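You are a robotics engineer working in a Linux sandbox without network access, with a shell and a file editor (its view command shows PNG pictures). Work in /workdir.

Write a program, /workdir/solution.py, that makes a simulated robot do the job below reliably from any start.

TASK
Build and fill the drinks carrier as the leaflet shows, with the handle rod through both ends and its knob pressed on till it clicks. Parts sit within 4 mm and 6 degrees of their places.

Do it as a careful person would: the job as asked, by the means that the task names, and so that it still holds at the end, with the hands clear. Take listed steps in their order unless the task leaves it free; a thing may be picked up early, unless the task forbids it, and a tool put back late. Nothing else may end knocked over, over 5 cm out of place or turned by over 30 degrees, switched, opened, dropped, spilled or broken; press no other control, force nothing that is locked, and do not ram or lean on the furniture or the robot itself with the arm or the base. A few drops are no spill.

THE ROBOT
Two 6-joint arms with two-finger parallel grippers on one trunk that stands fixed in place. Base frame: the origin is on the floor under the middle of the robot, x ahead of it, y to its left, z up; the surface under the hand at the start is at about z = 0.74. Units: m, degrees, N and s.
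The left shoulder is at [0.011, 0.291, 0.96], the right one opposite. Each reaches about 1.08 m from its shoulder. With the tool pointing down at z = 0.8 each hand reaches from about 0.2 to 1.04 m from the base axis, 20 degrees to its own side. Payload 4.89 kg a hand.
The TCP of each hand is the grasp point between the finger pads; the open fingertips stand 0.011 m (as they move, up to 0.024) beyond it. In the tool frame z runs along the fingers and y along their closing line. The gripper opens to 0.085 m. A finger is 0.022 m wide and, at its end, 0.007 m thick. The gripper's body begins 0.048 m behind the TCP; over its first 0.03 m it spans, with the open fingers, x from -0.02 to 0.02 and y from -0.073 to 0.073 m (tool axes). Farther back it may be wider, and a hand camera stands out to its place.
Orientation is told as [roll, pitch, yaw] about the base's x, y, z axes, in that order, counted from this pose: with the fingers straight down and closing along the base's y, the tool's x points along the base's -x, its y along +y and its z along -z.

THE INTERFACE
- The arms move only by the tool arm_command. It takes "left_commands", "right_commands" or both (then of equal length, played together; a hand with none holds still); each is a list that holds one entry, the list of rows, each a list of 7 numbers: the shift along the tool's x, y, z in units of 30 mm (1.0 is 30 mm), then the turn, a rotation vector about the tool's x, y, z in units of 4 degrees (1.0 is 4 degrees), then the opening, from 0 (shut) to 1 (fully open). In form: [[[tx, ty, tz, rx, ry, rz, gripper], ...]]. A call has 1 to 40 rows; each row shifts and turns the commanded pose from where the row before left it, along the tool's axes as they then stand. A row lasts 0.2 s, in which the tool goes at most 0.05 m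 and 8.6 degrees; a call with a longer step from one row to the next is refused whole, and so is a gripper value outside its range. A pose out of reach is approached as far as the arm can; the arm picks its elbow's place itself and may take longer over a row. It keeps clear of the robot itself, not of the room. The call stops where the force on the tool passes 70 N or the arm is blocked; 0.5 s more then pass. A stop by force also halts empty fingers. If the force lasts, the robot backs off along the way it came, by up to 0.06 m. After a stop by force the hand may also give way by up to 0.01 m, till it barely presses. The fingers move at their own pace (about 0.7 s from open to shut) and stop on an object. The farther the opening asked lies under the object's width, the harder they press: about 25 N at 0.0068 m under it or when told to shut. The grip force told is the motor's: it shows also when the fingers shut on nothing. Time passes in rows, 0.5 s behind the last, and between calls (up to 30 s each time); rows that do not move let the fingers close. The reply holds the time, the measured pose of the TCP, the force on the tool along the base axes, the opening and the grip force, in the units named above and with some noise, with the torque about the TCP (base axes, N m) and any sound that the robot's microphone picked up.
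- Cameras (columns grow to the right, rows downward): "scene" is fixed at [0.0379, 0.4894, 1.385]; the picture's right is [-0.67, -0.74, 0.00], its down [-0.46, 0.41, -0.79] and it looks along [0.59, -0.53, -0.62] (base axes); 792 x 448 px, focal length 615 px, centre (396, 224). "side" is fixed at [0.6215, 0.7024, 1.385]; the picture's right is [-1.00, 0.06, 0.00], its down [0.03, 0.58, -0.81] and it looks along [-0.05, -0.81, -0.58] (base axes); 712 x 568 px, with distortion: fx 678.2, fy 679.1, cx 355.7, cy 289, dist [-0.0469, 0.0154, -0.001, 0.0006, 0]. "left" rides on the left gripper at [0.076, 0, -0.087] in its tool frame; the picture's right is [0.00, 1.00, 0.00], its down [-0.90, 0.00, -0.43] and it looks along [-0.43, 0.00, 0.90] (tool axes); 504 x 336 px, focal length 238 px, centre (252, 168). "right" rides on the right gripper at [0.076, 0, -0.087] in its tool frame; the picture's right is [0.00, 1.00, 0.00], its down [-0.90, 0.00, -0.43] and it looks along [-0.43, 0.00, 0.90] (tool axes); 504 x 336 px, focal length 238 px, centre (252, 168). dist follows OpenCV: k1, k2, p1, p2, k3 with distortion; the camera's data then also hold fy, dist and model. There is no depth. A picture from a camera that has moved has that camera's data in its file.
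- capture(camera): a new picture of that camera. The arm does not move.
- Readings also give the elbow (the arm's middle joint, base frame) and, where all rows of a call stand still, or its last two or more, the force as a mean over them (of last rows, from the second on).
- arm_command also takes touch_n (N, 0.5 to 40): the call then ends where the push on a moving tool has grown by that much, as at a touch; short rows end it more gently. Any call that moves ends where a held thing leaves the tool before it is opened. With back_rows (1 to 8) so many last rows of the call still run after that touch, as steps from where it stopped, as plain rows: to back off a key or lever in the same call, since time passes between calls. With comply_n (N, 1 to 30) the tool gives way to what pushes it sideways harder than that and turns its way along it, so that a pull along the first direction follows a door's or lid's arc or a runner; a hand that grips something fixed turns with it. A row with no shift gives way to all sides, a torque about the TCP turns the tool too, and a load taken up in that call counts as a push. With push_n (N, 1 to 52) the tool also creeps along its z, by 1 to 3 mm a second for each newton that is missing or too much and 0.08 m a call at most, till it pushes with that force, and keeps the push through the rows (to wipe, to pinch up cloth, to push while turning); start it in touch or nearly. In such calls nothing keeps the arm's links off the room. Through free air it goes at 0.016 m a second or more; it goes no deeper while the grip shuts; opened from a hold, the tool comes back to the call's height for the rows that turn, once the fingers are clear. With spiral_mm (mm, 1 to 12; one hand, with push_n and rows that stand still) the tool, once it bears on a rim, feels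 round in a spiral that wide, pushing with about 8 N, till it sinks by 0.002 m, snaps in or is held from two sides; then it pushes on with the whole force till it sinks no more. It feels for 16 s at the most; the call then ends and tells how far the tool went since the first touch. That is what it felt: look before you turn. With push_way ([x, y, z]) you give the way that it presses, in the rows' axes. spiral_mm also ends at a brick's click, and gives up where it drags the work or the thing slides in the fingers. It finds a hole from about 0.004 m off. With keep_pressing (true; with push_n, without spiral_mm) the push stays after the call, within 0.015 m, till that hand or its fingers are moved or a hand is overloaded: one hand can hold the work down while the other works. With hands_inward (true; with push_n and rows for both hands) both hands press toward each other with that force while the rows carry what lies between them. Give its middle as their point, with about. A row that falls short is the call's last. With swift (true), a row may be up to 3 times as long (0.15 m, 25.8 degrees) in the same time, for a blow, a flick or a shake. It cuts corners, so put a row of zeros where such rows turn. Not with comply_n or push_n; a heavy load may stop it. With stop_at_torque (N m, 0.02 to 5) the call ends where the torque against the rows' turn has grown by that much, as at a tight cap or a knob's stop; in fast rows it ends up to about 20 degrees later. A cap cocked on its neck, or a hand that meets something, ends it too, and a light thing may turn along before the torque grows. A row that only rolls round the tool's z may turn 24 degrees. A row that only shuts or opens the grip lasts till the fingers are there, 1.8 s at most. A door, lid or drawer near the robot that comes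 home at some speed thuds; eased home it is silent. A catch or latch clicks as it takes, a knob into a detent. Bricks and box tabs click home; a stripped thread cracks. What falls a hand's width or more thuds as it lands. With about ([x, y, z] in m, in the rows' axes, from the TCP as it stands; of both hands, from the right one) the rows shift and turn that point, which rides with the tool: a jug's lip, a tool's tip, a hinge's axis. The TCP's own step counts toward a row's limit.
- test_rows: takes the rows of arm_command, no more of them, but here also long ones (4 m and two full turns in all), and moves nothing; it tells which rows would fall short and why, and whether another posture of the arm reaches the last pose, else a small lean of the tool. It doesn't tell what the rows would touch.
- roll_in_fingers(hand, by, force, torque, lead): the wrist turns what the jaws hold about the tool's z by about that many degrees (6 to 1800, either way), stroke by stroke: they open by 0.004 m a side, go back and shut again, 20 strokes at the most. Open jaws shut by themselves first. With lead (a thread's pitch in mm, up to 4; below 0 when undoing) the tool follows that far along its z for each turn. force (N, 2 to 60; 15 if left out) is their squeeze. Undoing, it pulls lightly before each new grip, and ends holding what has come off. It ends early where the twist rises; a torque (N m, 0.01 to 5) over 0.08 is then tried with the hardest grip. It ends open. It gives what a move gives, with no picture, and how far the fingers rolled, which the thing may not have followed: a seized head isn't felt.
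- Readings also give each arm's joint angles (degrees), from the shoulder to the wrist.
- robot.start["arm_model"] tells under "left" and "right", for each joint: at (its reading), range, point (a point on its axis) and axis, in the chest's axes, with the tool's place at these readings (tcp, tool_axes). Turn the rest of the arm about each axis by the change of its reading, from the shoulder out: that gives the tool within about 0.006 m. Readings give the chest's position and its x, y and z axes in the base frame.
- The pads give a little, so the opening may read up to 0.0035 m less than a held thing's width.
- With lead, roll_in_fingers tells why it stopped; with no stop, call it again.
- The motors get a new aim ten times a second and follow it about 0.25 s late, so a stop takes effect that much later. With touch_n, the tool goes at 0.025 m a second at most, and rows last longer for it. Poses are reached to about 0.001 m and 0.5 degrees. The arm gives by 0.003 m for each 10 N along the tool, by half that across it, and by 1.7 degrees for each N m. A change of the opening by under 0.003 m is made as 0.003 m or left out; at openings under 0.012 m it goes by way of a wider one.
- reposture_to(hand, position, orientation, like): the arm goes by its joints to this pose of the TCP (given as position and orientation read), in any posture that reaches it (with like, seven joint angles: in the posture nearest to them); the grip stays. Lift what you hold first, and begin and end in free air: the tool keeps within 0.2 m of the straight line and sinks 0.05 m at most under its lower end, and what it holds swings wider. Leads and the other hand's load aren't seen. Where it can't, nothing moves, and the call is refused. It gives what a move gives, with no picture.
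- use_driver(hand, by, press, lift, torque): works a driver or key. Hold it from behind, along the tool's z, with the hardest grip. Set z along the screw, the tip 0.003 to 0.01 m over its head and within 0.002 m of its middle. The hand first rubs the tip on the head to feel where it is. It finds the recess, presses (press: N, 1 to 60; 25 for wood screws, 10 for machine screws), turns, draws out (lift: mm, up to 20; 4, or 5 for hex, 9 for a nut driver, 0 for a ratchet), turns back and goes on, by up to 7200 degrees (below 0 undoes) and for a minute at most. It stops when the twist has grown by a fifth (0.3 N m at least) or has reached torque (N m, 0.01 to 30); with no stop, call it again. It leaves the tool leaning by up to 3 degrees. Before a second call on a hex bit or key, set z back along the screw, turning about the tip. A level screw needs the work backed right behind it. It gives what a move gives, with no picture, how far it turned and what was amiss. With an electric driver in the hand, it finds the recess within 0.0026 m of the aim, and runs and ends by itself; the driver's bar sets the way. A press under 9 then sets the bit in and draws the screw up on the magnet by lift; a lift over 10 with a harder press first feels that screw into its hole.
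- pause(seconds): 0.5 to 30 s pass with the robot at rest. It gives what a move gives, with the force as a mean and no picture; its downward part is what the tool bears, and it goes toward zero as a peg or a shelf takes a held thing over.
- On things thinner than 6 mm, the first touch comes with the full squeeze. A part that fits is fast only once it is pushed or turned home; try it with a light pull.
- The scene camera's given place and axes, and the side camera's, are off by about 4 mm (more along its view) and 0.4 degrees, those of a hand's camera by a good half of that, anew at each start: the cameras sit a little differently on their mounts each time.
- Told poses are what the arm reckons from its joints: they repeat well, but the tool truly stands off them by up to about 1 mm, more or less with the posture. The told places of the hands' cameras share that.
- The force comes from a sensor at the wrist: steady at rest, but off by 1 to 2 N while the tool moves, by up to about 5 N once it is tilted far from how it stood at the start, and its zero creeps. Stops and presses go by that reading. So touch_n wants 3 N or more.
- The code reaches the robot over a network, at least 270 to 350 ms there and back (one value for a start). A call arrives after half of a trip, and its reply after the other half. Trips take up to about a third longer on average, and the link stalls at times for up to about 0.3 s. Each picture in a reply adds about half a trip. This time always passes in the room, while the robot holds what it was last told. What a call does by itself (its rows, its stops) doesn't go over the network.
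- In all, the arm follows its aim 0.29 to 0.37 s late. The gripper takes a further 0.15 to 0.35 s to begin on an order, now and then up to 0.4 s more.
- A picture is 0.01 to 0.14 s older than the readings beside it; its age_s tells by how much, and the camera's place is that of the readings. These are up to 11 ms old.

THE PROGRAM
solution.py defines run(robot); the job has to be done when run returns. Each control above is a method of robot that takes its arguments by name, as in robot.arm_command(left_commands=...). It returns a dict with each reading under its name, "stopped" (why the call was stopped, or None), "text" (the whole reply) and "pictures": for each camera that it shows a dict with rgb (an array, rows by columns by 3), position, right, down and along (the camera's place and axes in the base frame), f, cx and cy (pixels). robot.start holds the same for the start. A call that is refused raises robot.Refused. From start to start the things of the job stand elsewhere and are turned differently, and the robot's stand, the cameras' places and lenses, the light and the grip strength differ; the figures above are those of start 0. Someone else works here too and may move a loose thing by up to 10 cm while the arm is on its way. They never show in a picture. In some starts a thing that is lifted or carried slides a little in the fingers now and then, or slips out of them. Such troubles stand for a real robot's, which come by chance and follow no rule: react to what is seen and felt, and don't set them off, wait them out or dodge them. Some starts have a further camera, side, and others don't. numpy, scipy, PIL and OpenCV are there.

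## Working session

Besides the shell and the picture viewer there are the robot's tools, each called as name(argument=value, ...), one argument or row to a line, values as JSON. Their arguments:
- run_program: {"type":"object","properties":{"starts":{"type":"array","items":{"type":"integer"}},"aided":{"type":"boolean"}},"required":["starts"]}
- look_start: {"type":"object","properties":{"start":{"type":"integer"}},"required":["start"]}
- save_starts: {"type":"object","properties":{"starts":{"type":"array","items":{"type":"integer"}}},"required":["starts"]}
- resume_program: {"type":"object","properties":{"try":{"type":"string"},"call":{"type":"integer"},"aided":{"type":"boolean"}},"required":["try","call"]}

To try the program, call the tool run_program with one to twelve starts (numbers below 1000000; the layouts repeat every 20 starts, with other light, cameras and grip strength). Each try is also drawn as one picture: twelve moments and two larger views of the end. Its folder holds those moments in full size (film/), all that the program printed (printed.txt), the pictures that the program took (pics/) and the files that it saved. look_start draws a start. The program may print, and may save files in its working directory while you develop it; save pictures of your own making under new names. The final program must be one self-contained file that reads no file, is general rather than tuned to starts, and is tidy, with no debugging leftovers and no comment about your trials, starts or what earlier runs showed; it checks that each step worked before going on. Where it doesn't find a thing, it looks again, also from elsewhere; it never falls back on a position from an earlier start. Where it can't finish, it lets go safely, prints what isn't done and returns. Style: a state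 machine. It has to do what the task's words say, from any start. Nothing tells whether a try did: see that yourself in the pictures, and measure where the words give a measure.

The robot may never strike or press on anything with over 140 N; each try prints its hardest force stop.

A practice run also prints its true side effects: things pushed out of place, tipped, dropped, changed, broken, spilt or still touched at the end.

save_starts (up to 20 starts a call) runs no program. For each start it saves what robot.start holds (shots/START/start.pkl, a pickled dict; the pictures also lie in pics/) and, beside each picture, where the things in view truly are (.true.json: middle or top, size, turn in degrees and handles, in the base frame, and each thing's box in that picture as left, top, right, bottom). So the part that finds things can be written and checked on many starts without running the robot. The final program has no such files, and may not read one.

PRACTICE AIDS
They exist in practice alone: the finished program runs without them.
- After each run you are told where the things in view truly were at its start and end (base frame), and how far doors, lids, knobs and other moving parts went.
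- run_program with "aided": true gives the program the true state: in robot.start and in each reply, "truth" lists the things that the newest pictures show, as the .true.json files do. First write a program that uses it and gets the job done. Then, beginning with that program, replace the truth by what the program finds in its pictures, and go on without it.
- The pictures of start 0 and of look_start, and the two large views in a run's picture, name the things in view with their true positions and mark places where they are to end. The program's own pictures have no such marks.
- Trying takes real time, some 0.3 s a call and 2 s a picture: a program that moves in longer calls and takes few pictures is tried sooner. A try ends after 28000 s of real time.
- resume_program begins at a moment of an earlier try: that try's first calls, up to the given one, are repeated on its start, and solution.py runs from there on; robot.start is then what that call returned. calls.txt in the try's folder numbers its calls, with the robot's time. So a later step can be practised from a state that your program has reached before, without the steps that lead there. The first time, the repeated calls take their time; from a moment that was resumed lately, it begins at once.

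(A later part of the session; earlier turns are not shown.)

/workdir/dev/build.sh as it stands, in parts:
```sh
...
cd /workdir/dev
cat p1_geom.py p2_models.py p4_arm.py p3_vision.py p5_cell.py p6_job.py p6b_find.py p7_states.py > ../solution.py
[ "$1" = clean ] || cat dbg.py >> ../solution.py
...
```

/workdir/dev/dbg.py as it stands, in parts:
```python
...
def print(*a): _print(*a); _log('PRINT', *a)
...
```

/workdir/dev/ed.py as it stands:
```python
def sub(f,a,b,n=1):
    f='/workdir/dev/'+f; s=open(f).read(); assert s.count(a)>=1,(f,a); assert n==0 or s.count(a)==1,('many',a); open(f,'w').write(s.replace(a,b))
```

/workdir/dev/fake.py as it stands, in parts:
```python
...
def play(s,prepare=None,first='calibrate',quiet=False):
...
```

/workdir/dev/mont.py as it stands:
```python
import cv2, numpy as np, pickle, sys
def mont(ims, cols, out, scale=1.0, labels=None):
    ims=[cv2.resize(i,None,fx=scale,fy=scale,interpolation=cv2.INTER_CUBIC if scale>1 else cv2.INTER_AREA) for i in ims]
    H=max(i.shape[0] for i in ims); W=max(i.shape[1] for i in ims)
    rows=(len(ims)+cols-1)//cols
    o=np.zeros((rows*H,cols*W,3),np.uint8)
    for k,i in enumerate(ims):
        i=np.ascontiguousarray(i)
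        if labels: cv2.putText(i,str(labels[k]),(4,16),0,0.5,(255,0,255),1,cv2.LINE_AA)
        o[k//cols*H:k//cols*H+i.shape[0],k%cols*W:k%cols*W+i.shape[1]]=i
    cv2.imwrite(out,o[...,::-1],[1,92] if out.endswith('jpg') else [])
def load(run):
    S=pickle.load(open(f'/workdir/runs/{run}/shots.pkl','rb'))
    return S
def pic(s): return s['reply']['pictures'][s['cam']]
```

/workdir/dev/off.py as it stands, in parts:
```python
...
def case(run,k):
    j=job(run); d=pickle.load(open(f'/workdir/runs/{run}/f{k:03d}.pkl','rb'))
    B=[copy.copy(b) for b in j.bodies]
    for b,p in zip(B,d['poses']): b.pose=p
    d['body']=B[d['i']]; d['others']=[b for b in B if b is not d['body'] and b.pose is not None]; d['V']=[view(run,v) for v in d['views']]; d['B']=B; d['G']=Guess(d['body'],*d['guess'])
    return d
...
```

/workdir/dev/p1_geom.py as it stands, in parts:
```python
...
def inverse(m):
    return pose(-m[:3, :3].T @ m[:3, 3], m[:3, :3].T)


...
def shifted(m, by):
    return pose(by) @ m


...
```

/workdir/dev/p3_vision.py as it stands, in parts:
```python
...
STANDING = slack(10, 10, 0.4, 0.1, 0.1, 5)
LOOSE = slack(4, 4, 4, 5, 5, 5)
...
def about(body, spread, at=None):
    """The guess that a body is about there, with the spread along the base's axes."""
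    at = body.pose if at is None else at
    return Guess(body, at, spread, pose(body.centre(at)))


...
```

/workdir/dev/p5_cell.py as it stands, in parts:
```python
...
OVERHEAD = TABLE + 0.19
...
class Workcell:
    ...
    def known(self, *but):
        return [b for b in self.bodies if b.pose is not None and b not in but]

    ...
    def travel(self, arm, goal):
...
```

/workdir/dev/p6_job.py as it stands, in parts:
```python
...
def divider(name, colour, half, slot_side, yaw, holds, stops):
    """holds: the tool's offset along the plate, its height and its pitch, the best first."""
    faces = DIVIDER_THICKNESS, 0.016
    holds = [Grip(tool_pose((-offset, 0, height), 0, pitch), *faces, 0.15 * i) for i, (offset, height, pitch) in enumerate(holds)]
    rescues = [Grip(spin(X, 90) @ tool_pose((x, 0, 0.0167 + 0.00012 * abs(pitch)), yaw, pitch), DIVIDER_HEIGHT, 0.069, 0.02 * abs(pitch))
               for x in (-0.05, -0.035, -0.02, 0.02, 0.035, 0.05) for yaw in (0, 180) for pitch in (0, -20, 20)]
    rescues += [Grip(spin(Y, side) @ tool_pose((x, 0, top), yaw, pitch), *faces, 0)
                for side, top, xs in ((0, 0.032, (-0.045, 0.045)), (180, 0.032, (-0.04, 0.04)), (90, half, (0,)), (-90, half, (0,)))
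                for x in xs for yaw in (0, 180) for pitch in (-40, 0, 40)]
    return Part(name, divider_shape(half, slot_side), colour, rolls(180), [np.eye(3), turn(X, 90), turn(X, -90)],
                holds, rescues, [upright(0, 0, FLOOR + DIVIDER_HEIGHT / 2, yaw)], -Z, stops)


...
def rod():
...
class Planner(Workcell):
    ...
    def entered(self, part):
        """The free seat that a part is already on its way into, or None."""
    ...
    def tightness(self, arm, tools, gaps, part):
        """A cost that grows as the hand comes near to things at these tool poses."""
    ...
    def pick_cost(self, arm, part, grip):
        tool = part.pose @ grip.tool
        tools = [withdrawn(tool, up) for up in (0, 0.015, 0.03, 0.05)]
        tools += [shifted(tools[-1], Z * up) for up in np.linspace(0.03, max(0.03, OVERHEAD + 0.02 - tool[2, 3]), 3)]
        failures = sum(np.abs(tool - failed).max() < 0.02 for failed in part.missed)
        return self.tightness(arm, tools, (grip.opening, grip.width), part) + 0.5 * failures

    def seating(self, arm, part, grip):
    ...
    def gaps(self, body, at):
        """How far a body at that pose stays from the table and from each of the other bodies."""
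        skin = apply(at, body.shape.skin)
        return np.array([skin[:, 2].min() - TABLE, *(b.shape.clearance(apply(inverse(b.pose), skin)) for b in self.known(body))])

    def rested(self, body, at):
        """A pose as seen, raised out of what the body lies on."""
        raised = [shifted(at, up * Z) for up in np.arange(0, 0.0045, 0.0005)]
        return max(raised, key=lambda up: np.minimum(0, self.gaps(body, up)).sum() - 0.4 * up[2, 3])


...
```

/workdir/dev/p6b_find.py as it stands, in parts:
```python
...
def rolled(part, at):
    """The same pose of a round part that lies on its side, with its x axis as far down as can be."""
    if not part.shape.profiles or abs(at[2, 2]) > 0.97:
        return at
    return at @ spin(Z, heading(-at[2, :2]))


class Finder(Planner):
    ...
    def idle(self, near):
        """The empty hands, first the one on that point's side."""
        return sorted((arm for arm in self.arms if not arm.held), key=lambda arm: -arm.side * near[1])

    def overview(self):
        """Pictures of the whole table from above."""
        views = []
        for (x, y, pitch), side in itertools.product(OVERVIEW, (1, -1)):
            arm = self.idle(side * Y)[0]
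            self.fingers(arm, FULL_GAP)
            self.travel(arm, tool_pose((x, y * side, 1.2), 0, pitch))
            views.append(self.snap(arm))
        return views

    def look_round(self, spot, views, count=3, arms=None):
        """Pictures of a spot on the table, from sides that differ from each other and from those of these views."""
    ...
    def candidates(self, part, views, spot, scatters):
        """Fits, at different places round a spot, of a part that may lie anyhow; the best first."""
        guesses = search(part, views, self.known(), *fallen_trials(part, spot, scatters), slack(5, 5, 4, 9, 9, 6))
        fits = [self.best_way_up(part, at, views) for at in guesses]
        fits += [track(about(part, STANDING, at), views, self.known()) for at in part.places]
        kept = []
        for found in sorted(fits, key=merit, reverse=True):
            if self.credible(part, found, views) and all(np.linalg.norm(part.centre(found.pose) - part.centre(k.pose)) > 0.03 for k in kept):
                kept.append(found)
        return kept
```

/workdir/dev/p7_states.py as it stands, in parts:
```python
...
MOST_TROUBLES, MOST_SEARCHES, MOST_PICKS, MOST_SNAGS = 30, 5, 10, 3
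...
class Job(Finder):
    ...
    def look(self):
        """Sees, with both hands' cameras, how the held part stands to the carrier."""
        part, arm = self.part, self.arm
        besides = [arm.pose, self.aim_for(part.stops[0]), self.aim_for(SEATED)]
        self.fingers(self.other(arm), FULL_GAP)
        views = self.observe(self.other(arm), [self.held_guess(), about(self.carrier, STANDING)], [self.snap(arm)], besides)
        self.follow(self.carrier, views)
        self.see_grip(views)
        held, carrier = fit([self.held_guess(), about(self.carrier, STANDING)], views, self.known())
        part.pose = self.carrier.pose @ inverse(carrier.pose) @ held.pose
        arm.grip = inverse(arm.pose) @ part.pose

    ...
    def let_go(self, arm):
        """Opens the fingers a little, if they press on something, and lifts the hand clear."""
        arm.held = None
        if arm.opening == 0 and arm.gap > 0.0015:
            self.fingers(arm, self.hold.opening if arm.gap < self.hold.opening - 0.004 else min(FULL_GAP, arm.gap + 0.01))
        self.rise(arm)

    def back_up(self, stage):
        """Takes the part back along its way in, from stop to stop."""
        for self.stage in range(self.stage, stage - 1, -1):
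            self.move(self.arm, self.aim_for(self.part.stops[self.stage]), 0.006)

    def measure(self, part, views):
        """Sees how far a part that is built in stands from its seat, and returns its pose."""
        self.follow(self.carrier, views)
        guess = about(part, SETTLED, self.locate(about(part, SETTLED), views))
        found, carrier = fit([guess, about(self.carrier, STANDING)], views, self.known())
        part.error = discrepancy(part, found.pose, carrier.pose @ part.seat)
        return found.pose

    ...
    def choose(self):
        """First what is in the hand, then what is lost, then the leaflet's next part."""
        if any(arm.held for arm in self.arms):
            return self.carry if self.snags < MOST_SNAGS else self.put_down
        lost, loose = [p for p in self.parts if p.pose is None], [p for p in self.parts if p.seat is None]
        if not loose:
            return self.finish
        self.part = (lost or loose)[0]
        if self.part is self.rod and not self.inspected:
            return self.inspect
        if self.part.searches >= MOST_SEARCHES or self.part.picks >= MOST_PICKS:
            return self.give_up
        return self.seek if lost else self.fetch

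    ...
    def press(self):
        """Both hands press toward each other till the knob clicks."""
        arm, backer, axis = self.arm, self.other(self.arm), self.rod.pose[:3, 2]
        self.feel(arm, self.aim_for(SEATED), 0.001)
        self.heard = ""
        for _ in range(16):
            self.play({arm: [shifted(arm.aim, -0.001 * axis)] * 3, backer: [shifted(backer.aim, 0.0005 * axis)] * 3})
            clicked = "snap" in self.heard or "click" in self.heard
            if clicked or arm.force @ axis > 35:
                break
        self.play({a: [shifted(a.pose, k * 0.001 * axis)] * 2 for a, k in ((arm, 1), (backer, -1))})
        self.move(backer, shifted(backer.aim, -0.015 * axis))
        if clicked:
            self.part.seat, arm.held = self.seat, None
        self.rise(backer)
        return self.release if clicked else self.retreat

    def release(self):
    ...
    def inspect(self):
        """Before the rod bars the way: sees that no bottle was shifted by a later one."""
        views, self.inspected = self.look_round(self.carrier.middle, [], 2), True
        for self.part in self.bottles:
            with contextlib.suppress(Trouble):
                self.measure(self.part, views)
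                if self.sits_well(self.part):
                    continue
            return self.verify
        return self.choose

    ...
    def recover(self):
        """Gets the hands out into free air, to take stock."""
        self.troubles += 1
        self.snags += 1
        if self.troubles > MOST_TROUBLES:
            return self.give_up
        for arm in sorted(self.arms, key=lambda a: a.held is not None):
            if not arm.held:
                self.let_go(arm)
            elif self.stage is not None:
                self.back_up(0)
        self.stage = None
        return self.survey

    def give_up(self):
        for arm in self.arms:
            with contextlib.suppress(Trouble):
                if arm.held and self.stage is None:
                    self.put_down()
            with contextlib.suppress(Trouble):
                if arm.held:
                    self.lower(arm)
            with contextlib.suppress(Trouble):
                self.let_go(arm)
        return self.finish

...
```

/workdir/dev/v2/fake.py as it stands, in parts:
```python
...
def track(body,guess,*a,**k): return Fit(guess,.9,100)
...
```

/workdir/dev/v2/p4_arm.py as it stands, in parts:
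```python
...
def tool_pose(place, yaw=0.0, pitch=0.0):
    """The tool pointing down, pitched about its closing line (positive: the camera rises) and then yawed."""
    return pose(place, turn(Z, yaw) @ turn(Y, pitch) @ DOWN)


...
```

```bash
cd /workdir/runs; grep -h "PRINT\|JAM\|noroute\|TEST\|HAND_OVER\|DRAG\|PUT_DOWN\|stopped in\|measure" 019_start118/log.txt | cut -c1-260 | awk '!s[substr($0,index($0,"]"))]++' | head -50
```

```text
[64 154s]   move right {'touch_n': 4} F [-0.3, 0.8, 0.2] gap 0.0061 stopped in row 30 (right hand): the force on the tool changed by as much as was asked
[71 167s]   measure short divider 0.7
[83 193s] PRINT INJECTED long divider 3
[84 197s] PRINT grasp: the long divider slipped out of the fingers
[148 366s]   move left {'touch_n': 4} F [0.9, -0.2, 0.3] gap 0.0061 stopped in row 38 (left hand): the force on the tool changed by as much as was asked
[157 384s]   measure long divider 1.0
[191 460s]   move left {'touch_n': 4} F [0.5, -0.3, -1.1] gap 0.0296 stopped in row 8 (left hand): the force on the tool changed by as much as was asked
[199 478s]   measure zobo bottle 1.3
[236 556s]   move left {'touch_n': 4} F [0.0, 0.4, -1.3] gap 0.0296 stopped in row 10 (left hand): the force on the tool changed by as much as was asked
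[243 570s]   measure zobo bottle 1.4
[255 597s] PRINT INJECTED kunu bottle 3
[256 602s] PRINT grasp: the kunu bottle slipped out of the fingers
[303 698s]   move right {'touch_n': 4} F [0.7, 1.0, -1.6] gap 0.0296 stopped in row 9 (right hand): the force on the tool changed by as much as was asked
[310 711s]   measure kunu bottle 0.5
[320 733s] PRINT INJECTED kunu bottle 4
[373 841s]   move right {'touch_n': 4} F [0.1, 0.5, -1.3] gap 0.0296 stopped in row 8 (right hand): the force on the tool changed by as much as was asked
[380 854s]   measure kunu bottle 0.9
[386 871s]   measure zobo bottle 1.7
[386 871s]   measure zobo bottle 1.6
[386 871s]   measure kunu bottle 1.1
[398 916s] PRINT INJECTED handle rod 4
[399 920s] PRINT grasp: the handle rod slipped out of the fingers
[489 1178s]   measure handle rod 0.8
[500 1210s] PRINT INJECTED end knob 16
[501 1217s] PRINT carry: the end knob slipped out of the fingers
[566 1390s]   move left {'touch_n': 4} F [0.6, -0.2, 0.7] gap 0.0 stopped in row 12 (left hand): the force on the tool changed by as much as was asked
[567 1392s]   move right {'touch_n': 4} F [-0.5, 0.1, -0.1] gap 0.0279 stopped in row 6 (right hand): the force on the tool changed by as much as was asked
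[586 1423s] JAM end knob short -4.1 F [-0.6  1.2 -0.4]
[610 1472s]   move left {'touch_n': 4} F [0.6, 0.4, 0.3] gap 0.0 stopped in row 14 (left hand): the force on the tool changed by as much as was asked
[611 1474s]   move right {'touch_n': 4} F [-0.8, 0.3, -0.1] gap 0.0276 stopped in row 6 (right hand): the force on the tool changed by as much as was asked
[630 1505s] JAM end knob short -1.0 F [-0.5  0.2 -0.2]
[649 1548s]   move left {'touch_n': 4} F [0.5, 0.4, 0.5] gap 0.0 stopped in row 13 (left hand): the force on the tool changed by as much as was asked
[650 1551s]   move right {'touch_n': 4} F [-0.7, -0.2, -0.6] gap 0.0276 stopped in row 7 (right hand): the force on the tool changed by as much as was asked
[669 1581s] JAM end knob short 1.9 F [-1.1  1.2 -0.2]
[692 1631s]   move left {'touch_n': 4} F [0.6, -0.1, 0.7] gap 0.0 stopped in row 17 (left hand): the force on the tool changed by as much as was asked
[693 1632s]   move right {'touch_n': 4} F [-1.1, 0.4, 0.0] gap 0.0276 stopped in row 4 (right hand): the force on the tool changed by as much as was asked
[712 1663s] JAM end knob short 4.4 F [-1.2  1.6 -0.2]
[712 1663s] PRINT retreat: the end knob sticks 4 mm short of its seat
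[717 1672s]   noroute left [[(60, 60, 5)], [(60, 60, 12), (60, 60, 18), (60, 60, 23), (60, 60, 28), (60, -1000, 32), (-2, -1000, 36)], [(39, -1000, 36)]]
[717 1672s] PRINT survey: there is no clear way for the left arm
[825 1778s] PUT_DOWN end knob  cpu 309
[827 1793s]   move right {'touch_n': 4} F [-1.0, 1.6, 0.8] gap 0.0276 stopped in row 40 (right hand): the force on the tool changed by as much as was asked
[831 1806s] PRINT Not done: end knob not built in.
```

View /workdir/runs/019_start118/film.png

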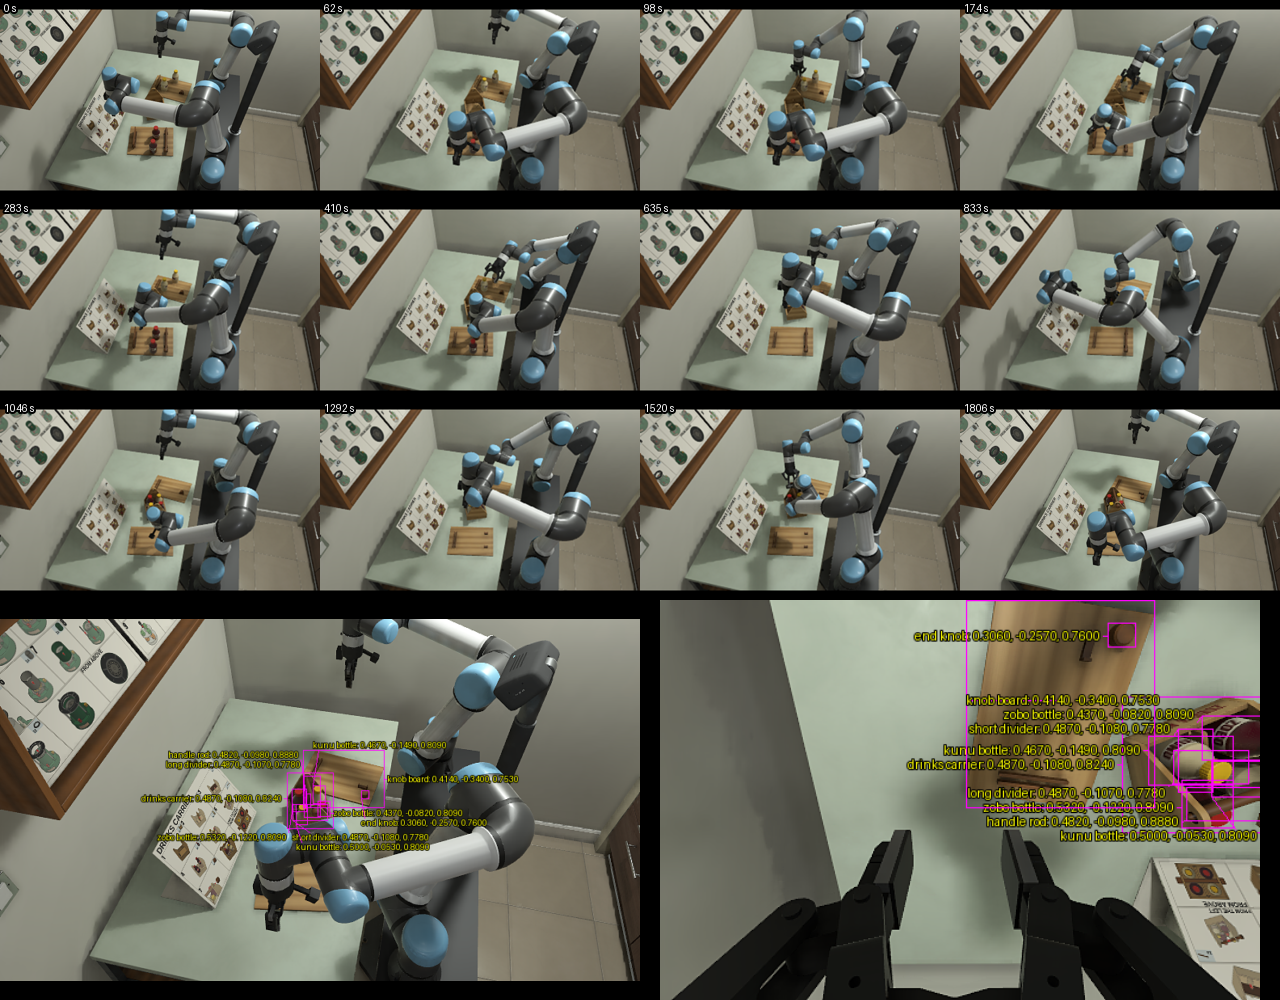

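```bash
cd /workdir/runs; sed -n '/^\[501 /,/^\[632 /p' 019_start118/log.txt | cut -c1-175 | grep -v "feel" | head -90
```

```text
[501 1217s]       truth end knob [0.528, -0.179, 0.751] yaw 143.0 tilt 0
[501 1217s]   move right {} F [0.1, 0.8, 0.3] gap 0.0 
[501 1217s] PRINT carry: the end knob slipped out of the fingers
[501 1217s] RECOVER end knob  cpu 258
[502 1220s] SURVEY end knob  cpu 258
[511 1240s] SEEK end knob  cpu 259
[520 1263s]   cand#91 end knob v[115, 116, 117, 118, 119, 120, 121] 0.92/237 moved [0. 0. 0.] [0. 0. 0.] err [-0.7  0.4  0.6] tilt 178.8/0
[520 1263s]   cand#92 end knob v[115, 116, 117, 118, 119, 120, 121] 0.48/426 moved [ 0. -0.  0.] [0. 0. 0.] err [-203.7 -119.1   20. ] tilt 90.0/0
[520 1263s]   cand#93 end knob v[115, 116, 117, 118, 119, 120, 121] 0.57/172 moved [0. 0. 0.] [0. 0. 0.] err [  -2.5 -171.1    1.1] tilt 94.2/0
[526 1292s]   cand#94 end knob v[122, 123, 119, 120, 121] 0.82/267 moved [0. 0. 0.] [0. 0. 0.] err [-0.7  0.4  0.5] tilt 179.7/0
[526 1292s]   cand#95 end knob v[122, 123, 119, 120, 121] 0.46/250 moved [0. 0. 0.] [0. 0. 0.] err [-202.9 -115.6   20. ] tilt 90.1/0
[526 1292s] FETCH end knob  cpu 287
[526 1292s]   plan right grasp [ 17.2   4.6 -21.2] [ 51.8  37.2  -0.  -54.2] room 2.1
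[532 1313s]   fit#96 end knob v[124, 125] 0.83/125 moved [-0.5 -1.1  0.9] [-4.6  1.6 -2.1] err [-1.2 -0.7  1.4] tilt 175.1/0
[532 1313s] GRASP end knob  cpu 289
[532 1313s]   plan right grasp [ 15.4   8.9 -21.2] [ 56.4  20.7  -0.  -73.1] room 1.9
[535 1324s]   fit#97 end knob v[126, 124, 125] 0.77/188 moved [ 0.5  0.5 -0.1] [ 1.  -1.5  0.1] err [-0.6 -0.3  1.3] tilt 176.3/0
[541 1337s]       truth end knob [0.528, -0.179, 0.791] yaw 142.0 tilt 0
[541 1337s] CARRY end knob right cpu 290
[542 1347s]       truth drinks carrier [0.487, -0.111, 0.824] yaw -65.0 tilt 0
[542 1347s]       truth short divider [0.487, -0.11, 0.778] yaw -155.0 tilt 0
[542 1347s]       truth long divider [0.487, -0.11, 0.778] yaw -65.0 tilt 0
[542 1347s]       truth zobo bottle [0.533, -0.124, 0.809] yaw 104.0 tilt 0
[542 1347s]       truth zobo bottle [0.438, -0.084, 0.809] yaw 161.0 tilt 0
[542 1347s]       truth kunu bottle [0.5, -0.055, 0.809] yaw -131.0 tilt 0
[542 1347s]       truth kunu bottle [0.468, -0.151, 0.809] yaw -46.0 tilt 0
[542 1347s]       truth handle rod [0.479, -0.091, 0.888] yaw 31.0 tilt 91
[542 1347s]       truth end knob [0.527, -0.203, 0.915] yaw 37.0 tilt 101
[543 1348s]       truth end knob [0.527, -0.203, 0.89] yaw 37.0 tilt 101
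[543 1348s] ALIGN end knob 0 cpu 291
[548 1355s]   fit#98 carrier v[127, 128, 129] 0.80/1178 moved [  4.5 -15.5   0.3] [-0.   0.1  2.6] err [0.2 1.  0.8] tilt 0.1/0
[548 1355s]   fit#99 end knob v[127, 128, 129] 0.82/127 moved [1.6 0.2 1.1] [-0.  -9.9 -0. ] err [-0.3  0.4  0.8] tilt 80.1/101
[548 1355s]   look [ 3.4 -0.4 18.4] [-7.6  7.4 -0.2] joint [-0.1 -0.4  0.2] [-0.1  0.3 -0. ]
[549 1358s]       truth end knob [0.537, -0.218, 0.89] yaw 25.0 tilt 90
[553 1361s]   fit#100 carrier v[130, 131] 0.82/626 moved [-0.1 -0.3 -0. ] [ 0.  0. -0.] err [0.  0.6 0.5] tilt 0.0/0
[553 1361s]   fit#101 end knob v[130, 131] 0.78/99 moved [ 0.5  0.2 -0.1] [-0.   0.5 -0. ] err [ 0.3 -0.6  0.5] tilt 90.8/90
[553 1361s]   look [-0.4  0.1 -0.9] [ 0.6 -0.7  0.1] joint [ 0.1 -0.2  0.3] [ 0.1 -0.1  0. ]
[554 1364s]       truth end knob [0.538, -0.219, 0.888] yaw 27.0 tilt 91
[557 1369s]       truth end knob [0.528, -0.199, 0.889] yaw 26.0 tilt 91
[557 1369s] ALIGN end knob 1 cpu 294
[560 1373s] BACK_ROD end knob  cpu 294
[566 1390s]       truth handle rod [0.483, -0.101, 0.888] yaw 30.0 tilt 91
[566 1390s]   move left {'touch_n': 4} F [0.6, -0.2, 0.7] gap 0.0 stopped in row 12 (left hand): the force on the tool changed by as much as was asked
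[566 1390s] PRESS end knob  cpu 294
[567 1392s]       truth handle rod [0.482, -0.099, 0.888] yaw 30.0 tilt 91
[567 1392s]       truth end knob [0.526, -0.195, 0.89] yaw 27.0 tilt 91
[567 1392s]   move right {'touch_n': 4} F [-0.5, 0.1, -0.1] gap 0.0279 stopped in row 6 (right hand): the force on the tool changed by as much as was asked
[574 1403s]       truth end knob [0.526, -0.194, 0.891] yaw 23.0 tilt 89
[575 1405s]       truth end knob [0.526, -0.194, 0.891] yaw 21.0 tilt 87
[577 1408s]       truth end knob [0.526, -0.194, 0.891] yaw 17.0 tilt 85
[579 1411s]       truth end knob [0.526, -0.195, 0.891] yaw 15.0 tilt 83
[582 1416s]       truth end knob [0.526, -0.195, 0.892] yaw 10.0 tilt 80
[583 1418s]       truth end knob [0.526, -0.194, 0.892] yaw 6.0 tilt 77
[584 1419s]       truth end knob [0.526, -0.196, 0.892] yaw 6.0 tilt 77
[586 1423s] RETREAT end knob  cpu 295
[586 1423s] JAM end knob short -4.1 F [-0.6  1.2 -0.4]
[587 1424s]       truth end knob [0.53, -0.204, 0.889] yaw 9.0 tilt 79
[588 1426s]       truth end knob [0.538, -0.223, 0.889] yaw 9.0 tilt 79
[588 1426s] ALIGN end knob 0 cpu 295
[593 1437s]   fit#102 carrier v[132, 133] 0.90/384 moved [-0.6  0.9  0.1] [ 0.   0.  -0.3] err [-0.6  0.6  0.7] tilt 0.1/0
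[593 1437s]   fit#103 end knob v[132, 133] 0.91/96 moved [ 0.3  0.1 -2.7] [-0.1 12.1 -0. ] err [ 0.1 -0.   1.2] tilt 101.9/79
[593 1437s]   look [-1.9 -0.7 -5.4] [  6.1 -10.3  -0.2] joint [-0.1 -0.2  0.8] [ 0. -0.  0.]
[598 1443s]   fit#104 carrier v[134, 135] 0.83/455 moved [0.2 0.  0.3] [ 0.1 -0.   0. ] err [-0.4  0.7  0.8] tilt 0.1/0
[598 1443s]   fit#105 end knob v[134, 135] 0.91/96 moved [ 0.3 -0.2  0.1] [ 0.  -0.1  0. ] err [-0.4 -0.1  0.5] tilt 90.0/91
[598 1443s]   look [-0.3 -0.4  0.4] [ 0.3 -0.  -0.1] joint [-0.4  0.1  0.7] [ 0.  -0.1  0. ]
[602 1451s] ALIGN end knob 1 cpu 297
[605 1455s] BACK_ROD end knob  cpu 297
[610 1472s]   move left {'touch_n': 4} F [0.6, 0.4, 0.3] gap 0.0 stopped in row 14 (left hand): the force on the tool changed by as much as was asked
[610 1472s] PRESS end knob  cpu 297
[611 1474s]   move right {'touch_n': 4} F [-0.8, 0.3, -0.1] gap 0.0276 stopped in row 6 (right hand): the force on the tool changed by as much as was asked
[624 1495s]       truth drinks carrier [0.487, -0.109, 0.825] yaw -65.0 tilt 0
[624 1495s]       truth long divider [0.486, -0.108, 0.778] yaw -65.0 tilt 0
[624 1495s]       truth zobo bottle [0.437, -0.082, 0.809] yaw 161.0 tilt 0
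[624 1495s]       truth kunu bottle [0.467, -0.149, 0.809] yaw -46.0 tilt 0
[625 1496s]       truth short divider [0.486, -0.108, 0.778] yaw -156.0 tilt 0
[625 1496s]       truth zobo bottle [0.532, -0.122, 0.809] yaw 104.0 tilt 0
[625 1496s]       truth kunu bottle [0.499, -0.053, 0.809] yaw -132.0 tilt 0
[626 1498s]       truth handle rod [0.482, -0.097, 0.888] yaw 28.0 tilt 91
[628 1501s]       truth end knob [0.524, -0.194, 0.891] yaw 16.0 tilt 85
[630 1505s] RETREAT end knob  cpu 297
[630 1505s] JAM end knob short -1.0 F [-0.5  0.2 -0.2]
[631 1506s]       truth end knob [0.527, -0.199, 0.89] yaw 19.0 tilt 87
[632 1508s]       truth end knob [0.536, -0.218, 0.89] yaw 19.0 tilt 87
```

```bash
cd /workdir/runs; grep -h "PRINT INJ\|cand\|fit#.*short\|truth short" 019_start105/log.txt | cut -c1-170 | head -8; cd ../dev; python off.py 019_start105 4
```

```text
[37 94s]   fit#0 short divider v[0] 0.83/150 moved [ 0.1  0.  -0.1] [-0.  -0.   0.2] err [ 0.8  0.5 -0.1] tilt 0.0/0
[40 103s]   fit#1 short divider v[1, 0] 0.84/296 moved [-0.4  0.5 -0. ] [-0.  0.  0.] err [ 0.5  0.9 -0. ] tilt 0.0/0
[44 113s]       truth short divider [0.569, -0.318, 0.82] yaw -96.0 tilt 0
[45 113s] PRINT INJECTED short divider 15
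[46 120s]       truth short divider [0.425, -0.115, 0.779] yaw -101.0 tilt 98
[64 162s]   cand#2 short divider v[2, 3, 4, 5, 6, 7, 8] 0.84/1338 moved [-0. -0. -0.] [0. 0. 0.] err [ 1.9  0.  -1.1] tilt 97.4/98
[70 188s]   cand#3 short divider v[9, 10, 6, 7, 8] 0.81/950 moved [0. 0. 0.] [0. 0. 0.] err [1.4 0.1 0. ] tilt 97.5/98
[76 207s]   fit#4 short divider v[11, 12] 0.80/393 moved [ 0.1 -0.1 -0.3] [0. 0. 0.] err [ 1.6  0.  -0.3] tilt 97.5/98
```

View /workdir/tmp/a.jpg

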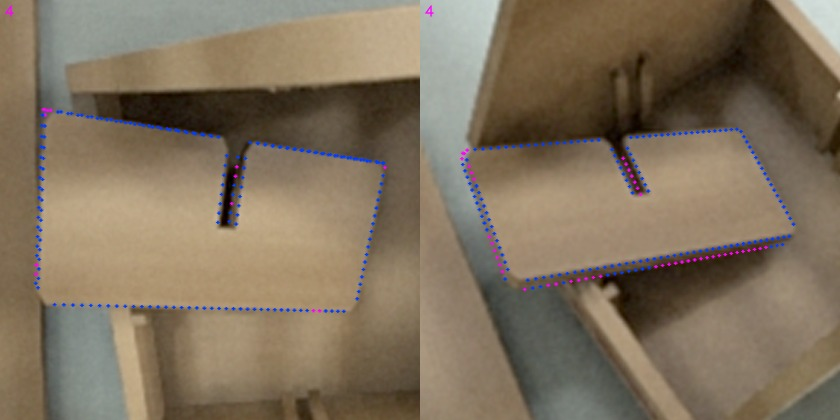

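```bash
cd /workdir/dev; python - <<'EOF'
from ed import sub
sub('p6_job.py','''        tools += [shifted(tools[-1], Z * up) for up in np.linspace(0.03, max(0.03, OVERHEAD + 0.02 - tool[2, 3]), 3)]
        failures = sum(np.abs(tool - failed).max() < 0.02 for failed in part.missed)
        return self.tightness(arm, tools, (grip.opening, grip.width), part) + 0.5 * failures
''','''        tools += [shifted(tools[-1], Z * up) for up in np.arange(0.02, max(0.03, OVERHEAD + 0.02 - tool[2, 3]), 0.02)]
        cost = self.tightness(arm, tools, (grip.opening, grip.width), part)
        if cost < np.inf and self.entered(part) is None \\
                and any(self.gaps(part, lifted @ inverse(grip.tool)).min() < -0.002 for lifted in tools[3:]):
            return np.inf
        return cost + 0.5 * sum(np.abs(tool - failed).max() < 0.02 for failed in part.missed)
''')
sub('p6_job.py','''               for x in (-0.05, -0.035, -0.02, 0.02, 0.035, 0.05) for yaw in (0, 180) for pitch in (0, -20, 20)]
''','''               for x in np.outer((-1, 1), (0.02, 0.035, 0.05, half - 0.005)).flat for yaw in (0, 180) for pitch in (0, -20, 20, -40, 40)]
''')
sub('p6b_find.py','''            self.travel(arm, tool_pose((x, y * side, 1.2), 0, pitch))
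''','''            for share in (1, 0.3):
                with contextlib.suppress(Blocked):
                    self.travel(arm, tool_pose((x, share * y * side, 1.2), 0, pitch))
                    break
''')
sub('p6b_find.py','''        fits += [track(about(part, STANDING, at), views, self.known()) for at in part.places]
''','''        likely = part.places + [self.carrier.pose @ seat for seat in part.seats]
        fits += [track(about(part, STANDING, at), views, self.known()) for at in likely]
''')
sub('p7_states.py','''        if self.part is self.rod and not self.inspected:
''','''        if self.part in (self.rod, self.knob) and not lost and not self.inspected:
''')
sub('p7_states.py','''        """Before the rod bars the way: sees that no bottle was shifted by a later one."""
        views, self.inspected = self.look_round(self.carrier.middle, [], 2), True
        for self.part in self.bottles:
''','''        """Sees that the bottles still sit well before the rod bars the way, and the rod before the knob goes on."""
        views, self.inspected = self.look_round(self.carrier.middle, [], 2), True
        for self.part in self.bottles if self.rod.seat is None else [self.rod]:
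''')
sub('p7_states.py','''        return self.release if clicked else self.retreat
''','''        return self.release if clicked else self.put_down if self.jams else self.retreat
''')
sub('p7_states.py','''        part, arm = self.part, self.arm
        tools = [place @ t''','''        part, arm, self.inspected = self.part, self.arm, False
        self.back_out()
        tools = [place @ t''')
sub('p7_states.py','''    def measure(self, part, views):''','''    def back_out(self):
        if self.stage is not None:
            self.back_up(0)
        self.stage = None

    def measure(self, part, views):''')
sub('p7_states.py','''        self.snags += 1
        if self.troubles > MOST_TROUBLES:
            return self.give_up
        for arm in sorted(self.arms, key=lambda a: a.held is not None):
            if not arm.held:
                self.let_go(arm)
            elif self.stage is not None:
                self.back_up(0)
        self.stage = None
        return self.survey
''','''        self.snags += 1
        self.inspected = False
        if self.troubles > MOST_TROUBLES:
            return self.give_up
        for arm in self.idle(Y):
            self.let_go(arm)
        if any(arm.held for arm in self.arms):
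            self.back_out()
        self.stage = None
        return self.survey
''')
sub('p7_states.py','''                if arm.held and self.stage is None:
''','''                if arm.held:
''')
EOF
cat > t_case.py <<'EOF'
# t_case.py RUN FIT: plans from the poses of a logged fit
from fake import *
import off
run,k=sys.argv[1],int(sys.argv[2]); d=pickle.load(open(f'/workdir/runs/{run}/f{k:03d}.pkl','rb'))
def prepare(j):
    for b,p in zip(j.bodies,d['poses']): b.pose=p
    part=j.bodies[d['i']]
    for q in j.parts[:j.parts.index(part)]: q.seat=inverse(j.carrier.pose)@q.pose
    part.pose=rolled(part,j.rested(part,d['found'])); part.spread=LOOSE; j.inspected=True
print(play(int(run.split('start')[1])%20,prepare,'choose',True)[1])
EOF
export OMP_NUM_THREADS=1; python t_case.py 019_start105 4 & python t_case.py 019_start118 96; wait
```

```text
 DRAG ('right', array([ 0.04, -0.01,  0.  ])) shor:r>l rows 370 calls 31 cpu 14
 DRAG None rows 26 calls 2 cpu 33
```

```bash
cd /workdir/dev; ls; cat build.sh; wc -l p*.py
```

```text
base.py
build.sh
cal.py
cal_carrier.py
cal_lathe.py
cal_parts.py
cal_parts2.py
dbg.py
dd.py
drops.py
ed.py
ev.sh
f20.sh
fake.py
inject.sh
leaf.py
lib0.py
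mont.py
off.py
old_p6.py
p1_geom.py
p2_models.py
p3_vision.py
p4_arm.py
p5_cell.py
p6_job.py
p6b_find.py
p7_states.py
par.sh
resume.py
show.py
stats.py
t.py
t_cal.py
t_case.py
t_drag.py
t_drop.py
t_flip.py
t_flip2.py
t_plan.py
t_rescue.py
t_route.py
t_survey.py
tmpmod.py
v2
#!/bin/bash
cd /workdir/dev
cat p1_geom.py p2_models.py p4_arm.py p3_vision.py p5_cell.py p6_job.py p6b_find.py p7_states.py > ../solution.py
[ "$1" = clean ] || cat dbg.py >> ../solution.py
cd ..; python -c "import solution"; rm -rf __pycache__
   226 p1_geom.py
   152 p2_models.py
   363 p3_vision.py
   113 p4_arm.py
   249 p5_cell.py
   281 p6_job.py
   149 p6b_find.py
   453 p7_states.py
  1986 total
```

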